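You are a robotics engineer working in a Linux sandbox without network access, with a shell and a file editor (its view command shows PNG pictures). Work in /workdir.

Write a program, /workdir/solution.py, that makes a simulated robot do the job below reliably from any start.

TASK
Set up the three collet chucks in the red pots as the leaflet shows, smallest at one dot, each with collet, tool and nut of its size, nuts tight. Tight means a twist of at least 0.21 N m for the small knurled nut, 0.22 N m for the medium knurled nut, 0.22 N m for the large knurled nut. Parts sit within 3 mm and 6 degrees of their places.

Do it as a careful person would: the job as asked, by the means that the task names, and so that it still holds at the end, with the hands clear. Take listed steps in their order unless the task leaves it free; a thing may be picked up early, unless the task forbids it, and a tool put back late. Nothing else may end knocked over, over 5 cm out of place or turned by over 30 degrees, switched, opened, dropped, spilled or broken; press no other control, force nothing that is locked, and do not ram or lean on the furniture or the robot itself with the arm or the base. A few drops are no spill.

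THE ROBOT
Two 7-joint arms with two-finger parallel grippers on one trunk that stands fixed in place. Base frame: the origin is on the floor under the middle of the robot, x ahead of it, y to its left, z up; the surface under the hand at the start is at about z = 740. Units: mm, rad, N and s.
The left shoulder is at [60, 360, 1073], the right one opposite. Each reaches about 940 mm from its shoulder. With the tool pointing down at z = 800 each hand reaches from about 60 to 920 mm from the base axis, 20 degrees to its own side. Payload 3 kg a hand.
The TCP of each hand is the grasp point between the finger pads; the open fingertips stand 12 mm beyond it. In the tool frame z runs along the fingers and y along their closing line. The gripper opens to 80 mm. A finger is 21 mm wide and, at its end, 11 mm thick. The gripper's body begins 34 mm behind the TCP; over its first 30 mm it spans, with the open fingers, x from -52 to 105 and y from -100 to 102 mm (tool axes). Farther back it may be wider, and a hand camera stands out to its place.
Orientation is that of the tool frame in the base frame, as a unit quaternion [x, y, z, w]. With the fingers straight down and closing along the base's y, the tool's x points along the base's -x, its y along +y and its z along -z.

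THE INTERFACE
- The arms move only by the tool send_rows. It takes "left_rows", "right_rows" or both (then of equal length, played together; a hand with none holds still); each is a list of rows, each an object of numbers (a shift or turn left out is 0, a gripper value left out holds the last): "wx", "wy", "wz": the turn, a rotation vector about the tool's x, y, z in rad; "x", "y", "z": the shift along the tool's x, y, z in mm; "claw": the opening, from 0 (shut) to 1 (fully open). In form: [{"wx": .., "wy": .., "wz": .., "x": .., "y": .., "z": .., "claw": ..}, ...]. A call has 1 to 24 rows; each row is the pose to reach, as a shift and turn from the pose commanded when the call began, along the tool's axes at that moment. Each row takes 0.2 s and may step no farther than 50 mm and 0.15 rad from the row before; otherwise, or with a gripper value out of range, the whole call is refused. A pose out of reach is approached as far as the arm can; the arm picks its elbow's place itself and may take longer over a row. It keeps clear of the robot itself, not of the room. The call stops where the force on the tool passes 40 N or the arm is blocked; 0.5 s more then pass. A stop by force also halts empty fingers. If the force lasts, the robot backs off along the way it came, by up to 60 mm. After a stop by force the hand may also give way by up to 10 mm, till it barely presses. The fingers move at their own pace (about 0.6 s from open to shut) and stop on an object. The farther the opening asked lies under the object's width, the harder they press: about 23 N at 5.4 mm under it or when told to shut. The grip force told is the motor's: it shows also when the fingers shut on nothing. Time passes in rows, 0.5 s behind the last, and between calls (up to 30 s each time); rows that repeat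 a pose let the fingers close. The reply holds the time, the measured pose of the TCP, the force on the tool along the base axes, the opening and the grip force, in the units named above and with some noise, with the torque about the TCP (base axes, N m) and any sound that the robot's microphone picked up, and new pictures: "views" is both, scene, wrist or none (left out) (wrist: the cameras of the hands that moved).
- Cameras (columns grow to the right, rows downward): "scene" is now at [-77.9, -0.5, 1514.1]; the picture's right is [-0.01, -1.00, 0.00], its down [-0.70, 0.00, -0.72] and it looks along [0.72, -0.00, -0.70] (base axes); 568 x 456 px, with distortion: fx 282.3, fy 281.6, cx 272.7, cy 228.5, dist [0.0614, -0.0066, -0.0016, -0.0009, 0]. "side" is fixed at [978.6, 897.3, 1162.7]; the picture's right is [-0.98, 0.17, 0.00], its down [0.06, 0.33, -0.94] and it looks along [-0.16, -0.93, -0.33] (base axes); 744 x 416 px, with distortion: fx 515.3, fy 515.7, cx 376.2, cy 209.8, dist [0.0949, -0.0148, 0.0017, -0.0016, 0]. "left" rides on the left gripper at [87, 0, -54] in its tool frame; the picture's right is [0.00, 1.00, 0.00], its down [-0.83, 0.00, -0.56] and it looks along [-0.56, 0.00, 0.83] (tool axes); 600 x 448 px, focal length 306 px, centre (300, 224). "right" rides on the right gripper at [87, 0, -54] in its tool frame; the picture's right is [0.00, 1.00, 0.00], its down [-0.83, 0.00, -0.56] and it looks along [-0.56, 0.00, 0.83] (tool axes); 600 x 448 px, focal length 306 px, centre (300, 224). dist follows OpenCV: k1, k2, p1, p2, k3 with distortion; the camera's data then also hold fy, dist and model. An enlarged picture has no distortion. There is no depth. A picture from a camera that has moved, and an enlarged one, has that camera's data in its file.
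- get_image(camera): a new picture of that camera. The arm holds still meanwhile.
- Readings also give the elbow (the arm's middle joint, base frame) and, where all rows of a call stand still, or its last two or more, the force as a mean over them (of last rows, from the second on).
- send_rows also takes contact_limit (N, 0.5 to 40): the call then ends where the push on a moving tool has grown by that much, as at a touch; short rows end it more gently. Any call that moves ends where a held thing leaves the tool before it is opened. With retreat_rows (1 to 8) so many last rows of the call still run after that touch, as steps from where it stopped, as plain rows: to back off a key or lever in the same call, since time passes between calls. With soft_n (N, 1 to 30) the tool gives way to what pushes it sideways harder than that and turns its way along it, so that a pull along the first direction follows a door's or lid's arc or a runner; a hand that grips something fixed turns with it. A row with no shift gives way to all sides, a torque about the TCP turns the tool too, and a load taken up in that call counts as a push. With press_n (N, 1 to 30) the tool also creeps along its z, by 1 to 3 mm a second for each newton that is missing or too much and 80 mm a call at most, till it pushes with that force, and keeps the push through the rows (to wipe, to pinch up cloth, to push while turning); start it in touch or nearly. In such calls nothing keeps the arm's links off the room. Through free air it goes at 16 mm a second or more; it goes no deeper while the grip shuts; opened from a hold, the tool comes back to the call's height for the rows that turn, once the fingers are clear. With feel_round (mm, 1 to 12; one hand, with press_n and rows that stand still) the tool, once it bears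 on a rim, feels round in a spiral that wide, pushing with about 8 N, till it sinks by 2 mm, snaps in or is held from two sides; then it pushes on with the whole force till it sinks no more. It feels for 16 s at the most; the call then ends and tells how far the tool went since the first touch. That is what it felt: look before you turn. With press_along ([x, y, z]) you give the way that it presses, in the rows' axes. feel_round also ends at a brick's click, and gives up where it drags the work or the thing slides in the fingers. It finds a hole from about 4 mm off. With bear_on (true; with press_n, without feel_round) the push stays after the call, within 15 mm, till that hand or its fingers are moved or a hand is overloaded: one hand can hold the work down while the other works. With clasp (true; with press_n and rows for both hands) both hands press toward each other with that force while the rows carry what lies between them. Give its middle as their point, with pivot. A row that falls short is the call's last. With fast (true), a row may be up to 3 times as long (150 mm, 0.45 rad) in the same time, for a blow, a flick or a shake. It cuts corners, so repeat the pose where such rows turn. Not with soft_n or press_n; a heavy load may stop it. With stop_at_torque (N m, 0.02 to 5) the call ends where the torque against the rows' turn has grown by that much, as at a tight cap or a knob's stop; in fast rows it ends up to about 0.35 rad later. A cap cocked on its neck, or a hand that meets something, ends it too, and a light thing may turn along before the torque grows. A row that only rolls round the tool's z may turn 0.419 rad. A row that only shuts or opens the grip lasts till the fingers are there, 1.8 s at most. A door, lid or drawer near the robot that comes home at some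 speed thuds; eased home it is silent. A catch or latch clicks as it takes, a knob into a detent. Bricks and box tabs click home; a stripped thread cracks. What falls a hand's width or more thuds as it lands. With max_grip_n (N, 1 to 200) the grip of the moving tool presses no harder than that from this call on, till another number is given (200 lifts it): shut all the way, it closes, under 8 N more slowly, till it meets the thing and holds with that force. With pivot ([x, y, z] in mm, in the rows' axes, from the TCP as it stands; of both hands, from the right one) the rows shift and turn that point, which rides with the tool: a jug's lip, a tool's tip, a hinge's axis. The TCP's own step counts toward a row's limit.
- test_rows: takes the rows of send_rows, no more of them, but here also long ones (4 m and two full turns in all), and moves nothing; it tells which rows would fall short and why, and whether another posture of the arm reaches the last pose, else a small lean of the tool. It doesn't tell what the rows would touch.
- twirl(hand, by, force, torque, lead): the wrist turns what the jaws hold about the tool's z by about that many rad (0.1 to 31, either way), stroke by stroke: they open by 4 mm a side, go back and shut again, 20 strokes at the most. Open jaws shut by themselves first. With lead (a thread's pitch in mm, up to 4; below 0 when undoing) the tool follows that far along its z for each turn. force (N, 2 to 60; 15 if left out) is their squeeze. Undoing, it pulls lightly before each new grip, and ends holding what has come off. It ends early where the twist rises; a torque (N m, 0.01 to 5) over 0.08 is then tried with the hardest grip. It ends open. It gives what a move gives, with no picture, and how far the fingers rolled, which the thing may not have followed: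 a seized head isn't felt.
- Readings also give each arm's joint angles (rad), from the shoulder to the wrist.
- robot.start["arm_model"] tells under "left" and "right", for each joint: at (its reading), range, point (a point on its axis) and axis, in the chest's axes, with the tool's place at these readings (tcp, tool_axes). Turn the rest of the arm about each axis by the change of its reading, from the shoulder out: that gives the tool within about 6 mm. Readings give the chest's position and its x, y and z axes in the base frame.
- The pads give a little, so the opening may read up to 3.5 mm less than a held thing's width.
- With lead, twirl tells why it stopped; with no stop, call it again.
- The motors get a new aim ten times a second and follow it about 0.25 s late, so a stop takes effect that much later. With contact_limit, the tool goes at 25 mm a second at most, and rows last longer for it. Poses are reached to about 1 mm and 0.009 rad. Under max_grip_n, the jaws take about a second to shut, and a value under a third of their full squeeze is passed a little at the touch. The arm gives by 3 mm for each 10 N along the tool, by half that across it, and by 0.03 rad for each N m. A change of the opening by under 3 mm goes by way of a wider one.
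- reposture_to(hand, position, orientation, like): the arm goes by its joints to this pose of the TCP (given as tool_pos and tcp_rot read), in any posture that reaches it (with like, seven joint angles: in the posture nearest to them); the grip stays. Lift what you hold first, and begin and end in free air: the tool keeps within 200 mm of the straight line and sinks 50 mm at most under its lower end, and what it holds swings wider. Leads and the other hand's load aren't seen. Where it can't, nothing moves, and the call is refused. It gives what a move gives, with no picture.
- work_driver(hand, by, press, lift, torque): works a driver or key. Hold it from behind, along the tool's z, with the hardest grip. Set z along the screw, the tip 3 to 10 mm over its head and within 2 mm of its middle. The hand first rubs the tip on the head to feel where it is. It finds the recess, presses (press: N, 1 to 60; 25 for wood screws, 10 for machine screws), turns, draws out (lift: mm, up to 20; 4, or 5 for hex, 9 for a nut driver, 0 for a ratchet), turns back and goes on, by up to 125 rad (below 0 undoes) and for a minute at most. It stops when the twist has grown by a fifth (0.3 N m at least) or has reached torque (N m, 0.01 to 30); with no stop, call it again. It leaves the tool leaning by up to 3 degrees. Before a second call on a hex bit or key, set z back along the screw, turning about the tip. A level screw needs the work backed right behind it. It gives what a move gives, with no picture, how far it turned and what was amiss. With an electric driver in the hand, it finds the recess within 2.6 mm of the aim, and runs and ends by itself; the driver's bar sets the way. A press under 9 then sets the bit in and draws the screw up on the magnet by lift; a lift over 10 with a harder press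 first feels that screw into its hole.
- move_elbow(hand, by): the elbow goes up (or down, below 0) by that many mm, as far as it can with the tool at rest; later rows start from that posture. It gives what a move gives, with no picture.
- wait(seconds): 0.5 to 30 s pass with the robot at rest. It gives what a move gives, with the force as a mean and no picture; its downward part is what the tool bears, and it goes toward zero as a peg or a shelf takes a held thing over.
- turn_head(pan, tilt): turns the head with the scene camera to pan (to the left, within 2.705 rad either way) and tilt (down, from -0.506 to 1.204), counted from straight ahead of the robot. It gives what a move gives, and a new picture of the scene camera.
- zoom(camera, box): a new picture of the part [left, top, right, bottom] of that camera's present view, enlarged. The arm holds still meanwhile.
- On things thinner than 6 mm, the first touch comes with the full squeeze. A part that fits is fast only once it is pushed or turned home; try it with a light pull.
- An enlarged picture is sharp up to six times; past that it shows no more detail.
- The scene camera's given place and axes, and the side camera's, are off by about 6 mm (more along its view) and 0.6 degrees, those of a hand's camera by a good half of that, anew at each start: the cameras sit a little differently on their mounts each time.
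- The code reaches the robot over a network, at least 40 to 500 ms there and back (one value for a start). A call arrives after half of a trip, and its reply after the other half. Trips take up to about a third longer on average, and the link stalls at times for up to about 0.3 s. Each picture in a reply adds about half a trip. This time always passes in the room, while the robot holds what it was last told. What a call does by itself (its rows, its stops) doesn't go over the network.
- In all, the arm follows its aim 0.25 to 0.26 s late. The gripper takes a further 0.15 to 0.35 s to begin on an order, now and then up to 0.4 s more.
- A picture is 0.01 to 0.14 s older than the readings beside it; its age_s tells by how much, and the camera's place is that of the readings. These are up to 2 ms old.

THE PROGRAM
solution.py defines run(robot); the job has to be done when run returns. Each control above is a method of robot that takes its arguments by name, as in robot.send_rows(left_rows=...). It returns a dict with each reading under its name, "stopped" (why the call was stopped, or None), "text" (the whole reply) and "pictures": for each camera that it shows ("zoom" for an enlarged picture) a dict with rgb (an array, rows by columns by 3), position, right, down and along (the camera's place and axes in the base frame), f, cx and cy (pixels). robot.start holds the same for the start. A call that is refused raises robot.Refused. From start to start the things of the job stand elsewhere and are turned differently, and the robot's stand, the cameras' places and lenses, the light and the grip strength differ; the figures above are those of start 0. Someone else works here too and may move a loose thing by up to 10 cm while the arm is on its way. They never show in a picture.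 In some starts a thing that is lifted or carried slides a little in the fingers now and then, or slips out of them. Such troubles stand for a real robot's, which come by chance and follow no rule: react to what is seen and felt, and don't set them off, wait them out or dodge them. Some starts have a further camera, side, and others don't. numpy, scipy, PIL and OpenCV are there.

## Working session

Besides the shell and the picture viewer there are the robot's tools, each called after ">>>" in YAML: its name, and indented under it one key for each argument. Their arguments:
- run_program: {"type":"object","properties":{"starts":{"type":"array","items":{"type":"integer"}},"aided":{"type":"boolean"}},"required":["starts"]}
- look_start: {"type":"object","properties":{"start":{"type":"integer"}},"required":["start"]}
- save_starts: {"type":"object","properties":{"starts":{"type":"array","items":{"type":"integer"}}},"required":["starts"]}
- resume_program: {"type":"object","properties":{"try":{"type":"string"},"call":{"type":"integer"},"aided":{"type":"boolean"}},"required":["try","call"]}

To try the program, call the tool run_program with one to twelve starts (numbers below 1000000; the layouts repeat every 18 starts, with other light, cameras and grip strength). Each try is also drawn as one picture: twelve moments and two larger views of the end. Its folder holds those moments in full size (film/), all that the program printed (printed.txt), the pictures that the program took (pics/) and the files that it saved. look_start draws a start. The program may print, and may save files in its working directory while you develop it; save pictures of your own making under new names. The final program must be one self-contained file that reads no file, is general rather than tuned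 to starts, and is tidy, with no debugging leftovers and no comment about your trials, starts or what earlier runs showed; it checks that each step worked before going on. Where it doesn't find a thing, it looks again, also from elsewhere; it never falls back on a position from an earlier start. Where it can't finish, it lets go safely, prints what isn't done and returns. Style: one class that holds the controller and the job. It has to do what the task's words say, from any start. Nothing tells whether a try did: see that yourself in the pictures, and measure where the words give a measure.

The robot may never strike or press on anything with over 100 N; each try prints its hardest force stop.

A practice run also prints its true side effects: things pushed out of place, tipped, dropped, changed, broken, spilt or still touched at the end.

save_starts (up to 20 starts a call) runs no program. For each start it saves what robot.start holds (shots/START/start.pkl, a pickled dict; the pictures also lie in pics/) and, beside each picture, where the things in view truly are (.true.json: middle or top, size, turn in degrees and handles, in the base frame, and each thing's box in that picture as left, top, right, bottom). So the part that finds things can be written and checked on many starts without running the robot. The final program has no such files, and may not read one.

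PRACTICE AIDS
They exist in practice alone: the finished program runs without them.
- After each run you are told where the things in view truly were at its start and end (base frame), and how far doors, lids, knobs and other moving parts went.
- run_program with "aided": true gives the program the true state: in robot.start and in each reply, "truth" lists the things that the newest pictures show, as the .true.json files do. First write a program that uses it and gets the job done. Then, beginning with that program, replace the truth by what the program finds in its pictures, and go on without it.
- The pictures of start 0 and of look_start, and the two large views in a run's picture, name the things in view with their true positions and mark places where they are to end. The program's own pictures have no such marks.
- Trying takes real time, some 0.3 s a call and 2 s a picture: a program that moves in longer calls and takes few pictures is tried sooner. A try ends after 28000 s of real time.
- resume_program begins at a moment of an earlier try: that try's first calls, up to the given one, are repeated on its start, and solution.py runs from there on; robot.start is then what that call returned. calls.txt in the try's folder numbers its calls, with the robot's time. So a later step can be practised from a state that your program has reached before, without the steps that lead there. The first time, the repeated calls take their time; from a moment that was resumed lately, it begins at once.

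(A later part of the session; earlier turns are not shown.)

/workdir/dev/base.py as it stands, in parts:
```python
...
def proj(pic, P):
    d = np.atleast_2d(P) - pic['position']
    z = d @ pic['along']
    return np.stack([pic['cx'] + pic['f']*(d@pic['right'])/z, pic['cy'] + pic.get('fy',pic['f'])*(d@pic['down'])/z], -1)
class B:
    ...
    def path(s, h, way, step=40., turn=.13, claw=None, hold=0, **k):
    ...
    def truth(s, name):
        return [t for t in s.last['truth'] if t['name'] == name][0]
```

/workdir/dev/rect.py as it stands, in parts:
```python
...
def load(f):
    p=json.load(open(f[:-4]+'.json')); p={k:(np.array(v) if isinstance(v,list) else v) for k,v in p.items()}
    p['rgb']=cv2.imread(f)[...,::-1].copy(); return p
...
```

```bash
cd /workdir; cat > dev/data.py <<'EOF'
import glob,pickle,sys,numpy as np,cv2
sys.path.insert(0,'/workdir/dev')
from rect import load
STARTS=[0,1,2,3,4,5,6,7,8,11,13,15,17]
def survey(n):
    d=glob.glob(f'/workdir/runs/00[89]_start{n}')[0]
    fs=[f for f in sorted(glob.glob(d+'/pics/*.png')) if '/000_' not in f]
    T={t['name']:t for t in pickle.load(open(d+'/truth.pkl','rb'))}
    for t in pickle.load(open(d+'/truth2.pkl','rb')): T.setdefault(t['name'],t)
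    return [('left' if 'left' in f else 'right',load(f)) for f in fs],T
EOF
cat > dev/ba.py <<'EOF'
from data import *
import time
from scipy.spatial.transform import Rotation as Rot
from scipy.optimize import least_squares
def feats(p):
    g=cv2.cvtColor(p['rgb'],cv2.COLOR_RGB2GRAY)
    m=np.full(g.shape,255,np.uint8); m[310:,:185]=0; m[310:,410:]=0
    k,d=cv2.SIFT_create(0,3,CT,10,1.6,True).detectAndCompute(g,m)
    uv=np.array([a.pt for a in k])+.5
    d=np.sqrt(d/d.sum(1,keepdims=True))
    r=np.c_[(uv-[p['cx'],p['cy']])/p['f'],np.ones(len(uv))]
    return r,d
def frame(p):
    return Rot.from_matrix(np.stack([p['right'],p['down'],p['along']],1)).as_matrix()
def calib(V,ret=False,ff=False):
    F=[feats(p) for h,p in V]; C=np.array([frame(p) for h,p in V]); P=np.array([p['position'] for h,p in V]); H=np.array([h=='right' for h,p in V])*1
    I=[];J=[];A=[];Bb=[]
    for i in range(len(V)):
        for j in range(i):
            a=F[i][0]@C[i].T; b=F[j][0]@C[j].T; t=P[j]-P[i]
            n=np.cross(t,a); n/=np.linalg.norm(n,axis=1,keepdims=True)
            S=F[i][1]@F[j][1].T
            S=np.where(abs(n@b.T)<0.04,S,0)
            k=S.argmax(1); s=np.sort(S,1)[:,-2:]; ok=(S.argmax(0)[k]==np.arange(len(k)))&((1-s[:,1])<0.55*(1-s[:,0]))&(s[:,1]>0.9)
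            I+=[i]*ok.sum(); J+=[j]*ok.sum(); A.append(F[i][0][ok]); Bb.append(F[j][0][k[ok]])
    I=np.array(I);J=np.array(J);A=np.vstack(A);Bb=np.vstack(Bb)
    def tri(x):
        x=x.reshape(2,-1); CC=C@Rot.from_rotvec(x[H,3:6]/500).as_matrix(); PP=P+np.einsum('nij,nj->ni',C,x[H,:3])
        sc=lambda K: (np.c_[1+x[H[K],6]/1000,1+x[H[K],6]/1000,np.ones(len(K))] if ff else 1)
        a=np.einsum('nij,nj->ni',CC[I],A*sc(I)); b=np.einsum('nij,nj->ni',CC[J],Bb*sc(J)); t=PP[J]-PP[I]
        n=np.cross(a,b); nn=(n*n).sum(1)
        s=(np.cross(t,b)*n).sum(1)/nn; u=(np.cross(t,a)*n).sum(1)/nn
        gap=(t*n).sum(1)/np.sqrt(nn)
        return gap/np.hypot(s,u)*306,(PP[I]+a*s[:,None]+PP[J]+b*u[:,None])/2,np.minimum(s,u)
    x=np.zeros(14 if ff else 12); e,X,dep=tri(x); keep=(dep>60)&(X[:,2]>720)&(X[:,2]<1020)
    for sc in (2,.6,.25):
        r=least_squares(lambda x:np.r_[tri(x)[0][keep],x*0.03],x,loss='cauchy',f_scale=sc); x=r.x
    e,X,dep=tri(x); inl=keep&(abs(e)<.8)
    cov=np.linalg.inv(r.jac.T@r.jac)*.3**2
    tz=X[inl,2]; tz=tz[abs(tz-740)<4]
    print('n',keep.sum(),inl.sum(),'mad %.2f'%np.median(abs(e[keep])),np.round(x,1),'sd',np.round(np.sqrt(np.diag(cov))[:6],2),'table',len(tz),np.round(np.median(tz),2))
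    return x,X[inl]
if __name__=='__main__':
    CT=0.01
    np.set_printoptions(linewidth=200,suppress=True)
    for n in STARTS[:7]:
        V,T=survey(n); t=time.time(); calib(V); calib(V,ff=True); print(n,time.time()-t)
EOF
cd dev; python3 ba.py
```

```text
n 818 563 mad 0.37 [ 2.4 -0.2  5.9 -0.9  0.9  1.6 -0.1  4.3  5.2  0.5 -1.1 -0.6] sd [0.34 0.34 0.35 0.37 0.35 0.21] table 150 740.3
n 818 564 mad 0.35 [ 2.3 -0.6  4.  -1.5  1.   1.6 -4.5  0.1  4.1  3.1  0.1 -1.2 -0.5 -5.2] sd [0.35 0.49 1.55 0.59 0.36 0.22] table 151 740.38
0 4.241627931594849
n 1008 696 mad 0.36 [-2.6 -1.7 -4.6  3.4  3.   2.7 -0.2 -2.9 -4.4  0.8 -1.1 -3.4] sd [0.3  0.33 0.39 0.36 0.3  0.2 ] table 86 741.1
n 1008 697 mad 0.36 [-2.6 -2.  -5.8  3.   3.   2.7 -2.6 -0.1 -3.3 -6.2  0.2 -1.2 -3.4 -4.4] sd [0.31 0.45 1.31 0.56 0.3  0.2 ] table 84 741.12
1 4.1554341316223145
n 1099 805 mad 0.31 [-1.9 -0.9 -0.8  1.4  1.5  0.8 -3.6  2.4  0.7  3.   0.5 -0.8] sd [0.38 0.34 0.32 0.4  0.41 0.21] table 226 740.92
n 1099 809 mad 0.31 [ -2.4  -2.2  -5.8  -0.3   2.1   0.7 -13.7  -3.6   2.3  -0.2   2.8   0.5  -1.   -2. ] sd [0.37 0.43 1.29 0.52 0.39 0.22] table 229 740.88
2 4.86488151550293
n 1608 1039 mad 0.42 [  1.2  -0.1   0.9   1.1   0.9   2.9   0.2  -2.2 -10.2   0.9  -2.4  -0.8] sd [0.2  0.19 0.28 0.21 0.19 0.16] table 216 739.96
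n 1608 1042 mad 0.41 [  1.1  -0.1   0.5   1.    1.    2.9  -0.3   0.4  -3.  -13.8  -0.3  -2.5  -0.8  -8.8] sd [0.21 0.25 1.03 0.36 0.2  0.17] table 210 740.15
3 6.282109022140503
n 1274 873 mad 0.36 [ 0.1 -0.6  3.1  0.4  1.8  0.8  0.8 -0.2  2.1  1.4 -3.7  1.5] sd [0.29 0.26 0.38 0.29 0.33 0.17] table 80 740.97
n 1274 884 mad 0.36 [ 0.2 -1.2  0.8 -0.5  1.7  0.9 -6.6  0.8 -0.4  1.1  1.1 -3.7  1.4 -2.4] sd [0.29 0.28 0.77 0.36 0.34 0.18] table 77 741.03
4 5.117800235748291
n 1298 875 mad 0.45 [-0.6  1.  -0.5  2.   6.2 -0.9 -1.6 -2.7 -2.6  2.4  0.6 -1.9] sd [0.39 0.46 0.44 0.53 0.41 0.19] table 118 740.04
n 1298 876 mad 0.46 [-0.6  0.4 -1.9  1.1  6.2 -0.9 -2.6 -1.6 -3.1 -4.8  1.6  0.5 -2.  -5.4] sd [0.38 0.55 1.09 0.67 0.41 0.2 ] table 116 740.19
5 5.854410886764526
n 1425 928 mad 0.46 [ 2.  -3.9  6.6  2.6  2.   0.7  3.8 -3.4  3.8 -0.6 -2.1 -0.8] sd [0.31 0.18 0.4  0.19 0.32 0.15] table 121 739.75
n 1425 929 mad 0.45 [  2.   -4.4   4.2   1.8   2.    0.8  -5.2   4.5  -4.2  -1.1  -1.8  -2.7  -0.8 -13.8] sd [0.34 0.29 0.99 0.39 0.35 0.18] table 125 739.91
6 5.318241357803345
```

```bash
cd /workdir/dev; cat > col.py <<'EOF'
from data import *
from base import proj
np.set_printoptions(linewidth=220,suppress=True)
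def tab(p):
    a=p['rgb'][::4,::4].reshape(-1,3).astype(float); m=a[:,2]>a[:,0]*1.35
    return np.median(a[m],0)
for n in STARTS:
    V,T=survey(n)
    tb=np.array([tab(p) for h,p in V])
    out=[]
    for name,dz,dr in (('large gold collet',17,9.5),('large knurled nut',11.3,13)):
        c=np.array(T[name]['centre']); cs=[]
        for (h,p),t in zip(V,tb):
            a=np.linspace(0,6.28,20); q=proj(p,c+np.c_[dr*np.cos(a),dr*np.sin(a),a*0+dz]).astype(int)
            if q.min()>0 and q[:,0].max()<600 and q[:,1].max()<310: cs.append(np.median(p['rgb'][q[:,1],q[:,0]],0)/t*[70,100,150])
        out.append((np.round(np.min(cs,0)),np.round(np.median(cs,0)),np.round(np.max(cs,0))))
    print(n,'L',tb[:6].min(0),tb[:6].max(0),'R',np.median(tb[6:],0),'gold',*out[0],'nut',*out[1])
EOF
python3 col.py
```

```text
0 L [ 71.  94. 125.] [ 81. 106. 141.] R [ 72.5  98.  133. ] gold [67. 69. 38.] [86. 80. 46.] [108.  93.  54.] nut [35. 41. 46.] [41. 44. 47.] [48. 57. 67.]
1 L [ 60.  82. 113.] [ 70.  93. 127.] R [ 65.  83. 108.] gold [56. 62. 32.] [83. 77. 51.] [104. 100.  64.] nut [36. 41. 48.] [38. 45. 52.] [64. 73. 87.]
2 L [ 64.  89. 126.] [ 75. 103. 146.] R [ 79.5 103.  144. ] gold [90. 80. 41.] [103.  91.  52.] [132. 118.  65.] nut [34. 39. 47.] [39. 45. 53.] [48. 55. 65.]
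3 L [ 67.  88. 119.] [ 79. 103. 138.] R [ 81.5 105.  141.5] gold [58. 81. 41.] [80. 87. 57.] [106.  98.  85.] nut [35. 41. 46.] [37. 43. 49.] [44. 50. 61.]
4 L [54. 69. 97.] [ 62.  79. 110.] R [ 64.5  86.  123. ] gold [95. 84. 37.] [125. 117.  57.] [141. 127.  71.] nut [36. 41. 48.] [40. 46. 54.] [59. 68. 80.]
5 L [ 67.  87. 113.] [ 75.  98. 128.] R [ 73.5  99.  133.5] gold [65. 73. 32.] [74. 76. 50.] [103.  89.  58.] nut [35. 42. 49.] [42. 48. 56.] [69. 80. 94.]
6 L [ 60.  77. 104.] [ 68.  87. 117.] R [ 73.   92.5 122. ] gold [74. 68. 33.] [90. 80. 42.] [118. 105.  54.] nut [32. 37. 43.] [35. 41. 48.] [46. 53. 62.]
7 L [ 62.  83. 112.] [ 72.  95. 127.] R [ 69.5 100.  140.5] gold [88. 85. 38.] [102.  93.  56.] [146. 141.  88.] nut [33. 39. 46.] [37. 44. 51.] [49. 57. 68.]
8 L [ 61.  79. 108.] [ 71.  92. 124.] R [ 61.   82.5 119.5] gold [80. 75. 33.] [89. 80. 39.] [101.  87.  52.] nut [35. 41. 48.] [42. 49. 59.] [43. 51. 60.]
11 L [ 61.  82. 106.] [ 72.  96. 124.] R [ 61.5  82.  106.5] gold [79. 77. 29.] [105.  97.  47.] [122. 108. 143.] nut [35. 40. 47.] [37. 43. 50.] [54. 65. 80.]
13 L [ 60.  78. 100.] [ 71.  91. 118.] R [ 76.5  98.5 125.5] gold [67. 72. 30.] [85. 88. 64.] [123. 117. 104.] nut [35. 39. 45.] [36. 42. 49.] [49. 59. 68.]
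15 L [53. 70. 96.] [ 67.  86. 118.] R [ 61.5  80.5 112.5] gold [82. 79. 39.] [91. 85. 49.] [106.  90.  83.] nut [34. 39. 47.] [36. 42. 49.] [50. 59. 69.]
17 L [57. 72. 91.] [ 62.  79. 100.] R [ 66.5  83.5 101.5] gold [85. 81. 44.] [99. 89. 60.] [142. 129.  76.] nut [33. 38. 43.] [36. 43. 51.] [66. 76. 89.]
```

```bash
cd /workdir; ls -la . dev runs; cat dev/base.py; cat dev/e6.py
```

```text
.:
total 44
drwxr-xr-x  8 agent agent 4096 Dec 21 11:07 .
drwxr-xr-x 22 root  root  4096 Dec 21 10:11 ..
drwxr-xr-x  2 agent agent 4096 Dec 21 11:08 dev
drwxr-xr-x  2 agent agent 4096 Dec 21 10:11 pics
drwxr-xr-x 21 agent agent 4096 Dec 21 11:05 runs
drwxr-xr-x 20 agent agent 4096 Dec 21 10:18 shots
-rw-r--r--  1 agent agent 4112 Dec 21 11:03 solution.py
drwxr-xr-x  3 agent agent 4096 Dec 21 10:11 start0
drwxr-xr-x  2 agent agent 4096 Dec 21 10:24 tmp

dev:
total 56
drwxr-xr-x 2 agent agent 4096 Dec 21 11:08 .
drwxr-xr-x 8 agent agent 4096 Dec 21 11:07 ..
-rw-r--r-- 1 agent agent 2632 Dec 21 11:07 ba.py
-rw-r--r-- 1 agent agent 3312 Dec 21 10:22 base.py
-rw-r--r-- 1 agent agent  878 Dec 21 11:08 col.py
-rw-r--r-- 1 agent agent  497 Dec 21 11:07 data.py
-rw-r--r-- 1 agent agent 1002 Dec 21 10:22 e1.py
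-rw-r--r-- 1 agent agent 1310 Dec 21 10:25 e2.py
-rw-r--r-- 1 agent agent 1667 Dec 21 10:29 e3.py
-rw-r--r-- 1 agent agent 1722 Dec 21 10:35 e4.py
-rw-r--r-- 1 agent agent 2384 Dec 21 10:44 e5.py
-rw-r--r-- 1 agent agent  800 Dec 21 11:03 e6.py
-rw-r--r-- 1 agent agent  704 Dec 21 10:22 mont.py
-rw-r--r-- 1 agent agent 1203 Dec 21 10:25 rect.py

runs:
total 84
drwxr-xr-x 21 agent agent 4096 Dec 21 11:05 .
drwxr-xr-x  8 agent agent 4096 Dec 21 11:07 ..
drwxr-xr-x  4 agent agent 4096 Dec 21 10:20 002_start2
drwxr-xr-x  4 agent agent 4096 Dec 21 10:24 003_start2
drwxr-xr-x  4 agent agent 4096 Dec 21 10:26 004_start2
drwxr-xr-x  4 agent agent 4096 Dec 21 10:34 005_start2
drwxr-xr-x  4 agent agent 4096 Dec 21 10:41 006_start2
drwxr-xr-x  4 agent agent 4096 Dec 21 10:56 007_start2
drwxr-xr-x  4 agent agent 4096 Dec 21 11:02 008_start0
drwxr-xr-x  4 agent agent 4096 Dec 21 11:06 009_start1
drwxr-xr-x  4 agent agent 4096 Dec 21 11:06 009_start11
drwxr-xr-x  4 agent agent 4096 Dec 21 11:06 009_start13
drwxr-xr-x  4 agent agent 4096 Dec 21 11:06 009_start15
drwxr-xr-x  4 agent agent 4096 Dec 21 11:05 009_start17
drwxr-xr-x  4 agent agent 4096 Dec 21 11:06 009_start2
drwxr-xr-x  4 agent agent 4096 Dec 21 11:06 009_start3
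drwxr-xr-x  4 agent agent 4096 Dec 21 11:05 009_start4
drwxr-xr-x  4 agent agent 4096 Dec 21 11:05 009_start5
drwxr-xr-x  4 agent agent 4096 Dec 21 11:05 009_start6
drwxr-xr-x  4 agent agent 4096 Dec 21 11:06 009_start7
drwxr-xr-x  4 agent agent 4096 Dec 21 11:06 009_start8
import numpy as np, cv2, pickle
from scipy.spatial.transform import Rotation as Rot
DOWN = np.array([[-1.,0,0],[0,1,0],[0,0,-1]])
def Rz(a): return Rot.from_rotvec([0,0,a]).as_matrix()
def Rv(v): return Rot.from_rotvec(v).as_matrix()
def proj(pic, P):
    d = np.atleast_2d(P) - pic['position']
    z = d @ pic['along']
    return np.stack([pic['cx'] + pic['f']*(d@pic['right'])/z, pic['cy'] + pic.get('fy',pic['f'])*(d@pic['down'])/z], -1)
class B:
    def __init__(s, robot):
        s.r = robot; s.last = robot.start; s.pics = dict(robot.start.get('pictures', {}))
    def call(s, name, quiet=False, **k):
        rep = getattr(s.r, name)(**k)
        if 'left_tool_pos' in rep or 'right_tool_pos' in rep:
            s.last = {**s.last, **rep}
        s.pics.update(rep.get('pictures') or {})
        return rep
    def pose(s, h):
        return np.array(s.last[h+'_tool_pos'], float), Rot.from_quat(s.last[h+'_tcp_rot']).as_matrix()
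    def rows(s, h, way, step=40., turn=.13, claw=None):
        p0, R0 = s.pose(h); rows = []; pa, Ra = p0, R0
        for p, R in way:
            p = np.array(p, float); R = Ra if R is None else R
            w = Rot.from_matrix(Ra.T@R).as_rotvec()
            n = max(1, int(np.ceil(max(np.linalg.norm(p-pa)/step, np.linalg.norm(w)/turn))))
            for i in range(1, n+1):
                q = pa + (p-pa)*i/n; Q = Ra@Rv(w*i/n)
                rows.append((q, Q))
            pa, Ra = p, R
        return rows
    def move(s, h, p, R=None, step=40., turn=.13, claw=None, hold=0, **k):
        return s.path(h, [(p, R)], step, turn, claw, hold, **k)
    def path(s, h, way, step=40., turn=.13, claw=None, hold=0, **k):
        poses = s.rows(h, way, step, turn); poses += poses[-1:]*hold
        while poses:
            part, poses = poses[:24], poses[24:]
            p0, R0 = s.pose(h); rows = []
            for q, Q in part:
                d = R0.T@(q-p0); w = Rot.from_matrix(R0.T@Q).as_rotvec()
                row = dict(zip(('x','y','z','wx','wy','wz'), map(float, (*d, *w))))
                if claw is not None: row['claw'] = claw
                rows.append(row)
            rep = s.call('send_rows', **{h+'_rows': rows}, **k)
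            if rep['stopped']: break
        return rep
    def grip(s, h, claw, **k):
        return s.call('send_rows', **{h+'_rows': [{'claw': claw}]}, **k)
    def show(s, h, rep, tag=''):
        print(tag, 't', rep.get('time_s'), 'pos', rep.get(h+'_tool_pos'), 'F', rep.get(h+'_contact_force'), 'M', rep.get(h+'_moment'), 'gap', rep.get(h+'_finger_gap'), rep.get(h+'_grip_force'), 'stop', rep.get('stopped'))
    def cam(s, h):
        p, R = s.pose(h)
        return dict(position=p+R@[87,0,-54], right=R@[0,1,0], down=R@[-.8277,0,-.5612], along=R@[-.5612,0,.8277], f=305.8, cx=300., cy=224.)
    def zoom_at(s, c, P, half):
        pic = s.cam(c) if c in ('left','right') else s.pics[c]
        H, W = (448,600) if c in ('left','right') else pic['rgb'].shape[:2]
        u, v = proj(pic, P)[0]; hh = pic['f']*half/((np.array(P)-pic['position'])@pic['along']); hw = hh*W/H
        box = [int(max(0,u-hw)), int(max(0,v-hh)), int(min(W,u+hw)), int(min(H,v+hh))]
        return s.call('zoom', camera=c, box=box)['pictures']['zoom']
    def truth(s, name):
        return [t for t in s.last['truth'] if t['name'] == name][0]
import time
SURVEY=[(330,380,-.3,25),(350,80,.1,25),(560,170,1.1,12),(600,430,-1.57,34),(740,60,-2.6,12),(800,330,-2.9,15)]
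def run(robot):
    b = B(robot); t0=time.time()
    pickle.dump(robot.start['truth'],open('truth.pkl','wb'))
    for h,sg in (('left',1),('right',-1)):
        p=b.pose(h)[0]; b.path(h,[([p[0],p[1],1080],None),([350,520*sg,1080],DOWN)])
    for h,sg in (('left',1),('right',-1)):
        for x,y,psi,off in SURVEY:
            R=Rz(psi*sg)@DOWN@Rv([0,np.radians(34-off),0])
            p=np.array([x,y*sg,1130])-R@[87,0,-54]
            r=b.move(h,p,R,step=48,turn=.145,hold=1,views='wrist')
        b.path(h,[([550,450*sg,1080],Rz(-1.5*sg)@DOWN),([350,520*sg,1080],DOWN)],step=48,turn=.145)
    pickle.dump(b.last['truth'],open('truth2.pkl','wb'))
    print(time.time()-t0)
```

```bash
cd /workdir; cat dev/ba.py; cat dev/data.py; cat dev/rect.py; cat dev/mont.py; cat dev/e5.py
```

```text
from data import *
import time
from scipy.spatial.transform import Rotation as Rot
from scipy.optimize import least_squares
def feats(p):
    g=cv2.cvtColor(p['rgb'],cv2.COLOR_RGB2GRAY)
    m=np.full(g.shape,255,np.uint8); m[310:,:185]=0; m[310:,410:]=0
    k,d=cv2.SIFT_create(0,3,CT,10,1.6,True).detectAndCompute(g,m)
    uv=np.array([a.pt for a in k])+.5
    d=np.sqrt(d/d.sum(1,keepdims=True))
    r=np.c_[(uv-[p['cx'],p['cy']])/p['f'],np.ones(len(uv))]
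    return r,d
def frame(p):
    return Rot.from_matrix(np.stack([p['right'],p['down'],p['along']],1)).as_matrix()
def calib(V,ret=False,ff=False):
    F=[feats(p) for h,p in V]; C=np.array([frame(p) for h,p in V]); P=np.array([p['position'] for h,p in V]); H=np.array([h=='right' for h,p in V])*1
    I=[];J=[];A=[];Bb=[]
    for i in range(len(V)):
        for j in range(i):
            a=F[i][0]@C[i].T; b=F[j][0]@C[j].T; t=P[j]-P[i]
            n=np.cross(t,a); n/=np.linalg.norm(n,axis=1,keepdims=True)
            S=F[i][1]@F[j][1].T
            S=np.where(abs(n@b.T)<0.04,S,0)
            k=S.argmax(1); s=np.sort(S,1)[:,-2:]; ok=(S.argmax(0)[k]==np.arange(len(k)))&((1-s[:,1])<0.55*(1-s[:,0]))&(s[:,1]>0.9)
            I+=[i]*ok.sum(); J+=[j]*ok.sum(); A.append(F[i][0][ok]); Bb.append(F[j][0][k[ok]])
    I=np.array(I);J=np.array(J);A=np.vstack(A);Bb=np.vstack(Bb)
    def tri(x):
        x=x.reshape(2,-1); CC=C@Rot.from_rotvec(x[H,3:6]/500).as_matrix(); PP=P+np.einsum('nij,nj->ni',C,x[H,:3])
        sc=lambda K: (np.c_[1+x[H[K],6]/1000,1+x[H[K],6]/1000,np.ones(len(K))] if ff else 1)
        a=np.einsum('nij,nj->ni',CC[I],A*sc(I)); b=np.einsum('nij,nj->ni',CC[J],Bb*sc(J)); t=PP[J]-PP[I]
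        n=np.cross(a,b); nn=(n*n).sum(1)
        s=(np.cross(t,b)*n).sum(1)/nn; u=(np.cross(t,a)*n).sum(1)/nn
        gap=(t*n).sum(1)/np.sqrt(nn)
        return gap/np.hypot(s,u)*306,(PP[I]+a*s[:,None]+PP[J]+b*u[:,None])/2,np.minimum(s,u)
    x=np.zeros(14 if ff else 12); e,X,dep=tri(x); keep=(dep>60)&(X[:,2]>720)&(X[:,2]<1020)
    for sc in (2,.6,.25):
        r=least_squares(lambda x:np.r_[tri(x)[0][keep],x*0.03],x,loss='cauchy',f_scale=sc); x=r.x
    e,X,dep=tri(x); inl=keep&(abs(e)<.8)
    cov=np.linalg.inv(r.jac.T@r.jac)*.3**2
    tz=X[inl,2]; tz=tz[abs(tz-740)<4]
    print('n',keep.sum(),inl.sum(),'mad %.2f'%np.median(abs(e[keep])),np.round(x,1),'sd',np.round(np.sqrt(np.diag(cov))[:6],2),'table',len(tz),np.round(np.median(tz),2))
    return x,X[inl]
if __name__=='__main__':
    CT=0.01
    np.set_printoptions(linewidth=200,suppress=True)
    for n in STARTS[:7]:
        V,T=survey(n); t=time.time(); calib(V); calib(V,ff=True); print(n,time.time()-t)
import glob,pickle,sys,numpy as np,cv2
sys.path.insert(0,'/workdir/dev')
from rect import load
STARTS=[0,1,2,3,4,5,6,7,8,11,13,15,17]
def survey(n):
    d=glob.glob(f'/workdir/runs/00[89]_start{n}')[0]
    fs=[f for f in sorted(glob.glob(d+'/pics/*.png')) if '/000_' not in f]
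    T={t['name']:t for t in pickle.load(open(d+'/truth.pkl','rb'))}
    for t in pickle.load(open(d+'/truth2.pkl','rb')): T.setdefault(t['name'],t)
    return [('left' if 'left' in f else 'right',load(f)) for f in fs],T
import cv2,json,numpy as np,sys
sys.path.insert(0,'/workdir/dev')
from base import proj
def load(f):
    p=json.load(open(f[:-4]+'.json')); p={k:(np.array(v) if isinstance(v,list) else v) for k,v in p.items()}
    p['rgb']=cv2.imread(f)[...,::-1].copy(); return p
def rect(p,O,U,V,ur,vr,s=6,grid=5):
    u=np.arange(ur[0],ur[1],1/s); v=np.arange(vr[1],vr[0],-1/s)
    P=np.array(O)+u[None,:,None]*np.array(U)+v[:,None,None]*np.array(V)
    q=proj(p,P.reshape(-1,3)).reshape(len(v),len(u),2).astype(np.float32)-0.5
    im=cv2.remap(np.ascontiguousarray(p['rgb'][...,::-1]),q[...,0],q[...,1],cv2.INTER_CUBIC)
    if grid:
        for a in range(int(np.ceil(ur[0]/grid))*grid,int(ur[1]),grid):
            for b in range(int(np.ceil(vr[0]/grid))*grid,int(vr[1]),grid):
                cv2.circle(im,(int((a-ur[0])*s),int((vr[1]-b)*s)),1,(0,255,255) if a%(2*grid)==0 and b%(2*grid)==0 else (0,160,0),-1)
        for a in range(int(np.ceil(ur[0]/grid/2))*grid*2,int(ur[1]),grid*2): cv2.putText(im,str(a),(int((a-ur[0])*s)-8,12),0,.4,(255,255,255),1)
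        for b in range(int(np.ceil(vr[0]/grid/2))*grid*2,int(vr[1]),grid*2): cv2.putText(im,str(b),(0,int((vr[1]-b)*s)+4),0,.4,(255,255,255),1)
    return im
import sys,cv2,glob,numpy as np
def mont(fs,out,cols=3,scale=1.0):
    ims=[cv2.imread(f) if isinstance(f,str) else f for f in fs]
    h=max(i.shape[0] for i in ims); w=max(i.shape[1] for i in ims)
    rows=(len(ims)+cols-1)//cols
    c=np.zeros((rows*h,cols*w,3),np.uint8)
    for k,i in enumerate(ims):
        c[k//cols*h:k//cols*h+i.shape[0],k%cols*w:k%cols*w+i.shape[1]]=i
        if isinstance(fs[k],str): cv2.putText(c,fs[k].split('/')[-1][:-4],(k%cols*w+4,k//cols*h+16),0,0.55,(0,255,255),1)
    if scale!=1: c=cv2.resize(c,None,fx=scale,fy=scale,interpolation=cv2.INTER_AREA)
    cv2.imwrite(out,c)
if __name__=='__main__':
    mont(sys.argv[4:],sys.argv[1],int(sys.argv[2]),float(sys.argv[3]))
def side(b, P, half=70): b.zoom_at('side', P, half)
def fine(b,h,p,R=None):
    r=b.move(h,p,R)
    for i in range(2): r=b.move(h,p,R)
    return r
def tr(b,n):
    b.call('get_image',camera='side'); t=b.truth(n); print('   TRUE',n,t['centre'],t['yaw'],t['tilt'],t['foot_top_z'])
def carry(b,h,name,zg,pot,zs,psi0,dpsi,w,press=6):
    t=b.truth(name); x,y=t['centre'][:2]; R0=Rz(psi0)@DOWN; R1=Rz(psi0+dpsi)@DOWN
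    p=b.pose(h)[0]
    b.path(h,[([p[0],p[1],max(p[2],980)],None),([x,y,980],R0),([x,y,zg+50],R0)],claw=(w+20)/80)
    r=fine(b,h,[x,y,zg],R0); b.show(h,r,'at '+name)
    r=b.grip(h,0); b.show(h,r,'grip'); 
    r=b.move(h,[x,y,zg+15],R0,step=5,hold=3); b.show(h,r,'lift'); print(r.get(h+'_mean force'))
    r=b.path(h,[([x,y,zs+30],R0),([*pot,zs+30],R1)],views='wrist'); b.show(h,r,'carried'); b.zoom_at(h,b.pose(h)[0]-[0,0,20],45)
    r=fine(b,h,[*pot,zs],R1); b.show(h,r,'over'); tr(b,name)
    r=b.move(h,[*pot,zs-80],R1,step=4,contact_limit=press); b.show(h,r,'down'); tr(b,name)
    side(b,[*pot,850])
    r=b.grip(h,(w+20)/80); b.show(h,r,'open')
    b.move(h,[*pot,980],R1); tr(b,name)

def nut(b,h,name,pot,w,psi):
    carry(b,h,name,765,pot,935,psi,-psi,w,4)

def run(robot):
    b = B(robot); h='right'
    pots=[(620,40),(620,-50),(620,-140)]
    b.call('get_image',camera='side')
    b.move('left',[450,400,1050],DOWN)
    b.path(h,[([559,-421,900],DOWN)],claw=.5); fine(b,h,[559,-421,766],DOWN); b.grip(h,0)
    for z in range(776,900,10):
        r=b.move(h,[559,-421,z],DOWN); b.show(h,r,'up')
        if r['stopped']: print(r['text'][-300:]); break
    tr(b,'medium gold collet')
    b.move(h,[559,-421,900],DOWN)
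    carry(b,'right','large gold collet',774,pots[2],905,0,0,26,3)
    carry(b,'right','small gold collet',771,pots[0],905,2.3,-2.3,17,3)
    carry(b,'right','black twist drill',803,pots[0],945,0,0,8,3)
    carry(b,'right','grey spot drill',803,pots[2],945,0,0,12,3)
    for n,pot,w in (('small knurled nut',pots[0],28),('large knurled nut',pots[2],42)):
        nut(b,'right',n,pot,w,0)
        fine(b,h,[*pot,878.5],DOWN)
        for i in range(4):
            r=b.call('twirl',hand=h,by=31,lead=1.5,torque=0.3); print(r['text'].split('left_tool')[0], r['text'].split('head pan')[1], r['stopped']); b.show(h,r,'twirl'); tr(b,n); side(b,[*pot,880],45)
            if r['stopped']: break
        b.move(h,[*pot,980],DOWN)
    print(' '*2000)
```

```bash
cd /workdir; python3 dev/mont.py tmp/m.png 4 0.8 $(ls runs/009_start13/pics/*.png | grep -v 000_); ls runs/009_start13/pics; python3 -c "
import pickle
for t in pickle.load(open('runs/009_start13/truth.pkl','rb')): print(t)
"
```

```text
000_left.json
000_left.png
000_right.json
000_right.png
000_scene.json
000_scene.png
000_side.json
000_side.png
004_left.json
004_left.png
005_left.json
005_left.png
006_left.json
006_left.png
008_left.json
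008_left.png
009_left.json
009_left.png
011_left.json
011_left.png
014_right.json
014_right.png
015_right.json
015_right.png
016_right.json
016_right.png
018_right.json
018_right.png
019_right.json
019_right.png
021_right.json
021_right.png
{'name': 'small collet chuck', 'centre': [601.0, 251.0, 791.0], 'size': [46.0, 43.0, 102.0], 'yaw': -48.0, 'tilt': 0, 'foot_top_z': [740.0, 842.0]}
{'name': 'small gold collet', 'centre': [682.0, -206.0, 754.0], 'size': [17.0, 17.0, 28.0], 'yaw': 26.0, 'tilt': 0, 'foot_top_z': [740.0, 767.0]}
{'name': 'black twist drill', 'centre': [760.0, -236.0, 778.0], 'size': [8.0, 8.0, 66.0], 'yaw': -90.0, 'tilt': 0, 'foot_top_z': [745.0, 810.0]}
{'name': 'medium collet chuck', 'centre': [839.0, 274.0, 762.0], 'size': [46.0, 43.0, 102.0], 'yaw': -110.0, 'tilt': 74, 'foot_top_z': [719.0, 805.0]}
{'name': 'medium gold collet', 'centre': [581.0, -187.0, 756.0], 'size': [21.0, 21.0, 32.0], 'yaw': 66.0, 'tilt': 0, 'foot_top_z': [740.0, 772.0]}
{'name': 'silver edge finder', 'centre': [760.0, -124.0, 780.0], 'size': [10.0, 10.0, 70.0], 'yaw': -50.0, 'tilt': 0, 'foot_top_z': [745.0, 814.0]}
{'name': 'large collet chuck', 'centre': [522.0, 218.0, 791.0], 'size': [46.0, 43.0, 102.0], 'yaw': 54.0, 'tilt': 0, 'foot_top_z': [740.0, 842.0]}
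{'name': 'large gold collet', 'centre': [731.0, -59.0, 757.0], 'size': [26.0, 26.0, 34.0], 'yaw': -161.0, 'tilt': 0, 'foot_top_z': [740.0, 774.0]}
{'name': 'grey spot drill', 'centre': [760.0, -180.0, 781.0], 'size': [12.0, 12.0, 72.0], 'yaw': -10.0, 'tilt': 0, 'foot_top_z': [745.0, 817.0]}
{'name': 'small knurled nut', 'centre': [600.0, -305.0, 751.0], 'size': [28.0, 28.0, 22.0], 'yaw': 109.0, 'tilt': 0, 'foot_top_z': [740.0, 763.0]}
{'name': 'medium knurled nut', 'centre': [575.0, -131.0, 751.0], 'size': [34.0, 34.0, 22.0], 'yaw': 159.0, 'tilt': 0, 'foot_top_z': [740.0, 763.0]}
{'name': 'large knurled nut', 'centre': [514.0, -199.0, 751.0], 'size': [42.0, 42.0, 22.0], 'yaw': -112.0, 'tilt': 0, 'foot_top_z': [740.0, 763.0]}
```

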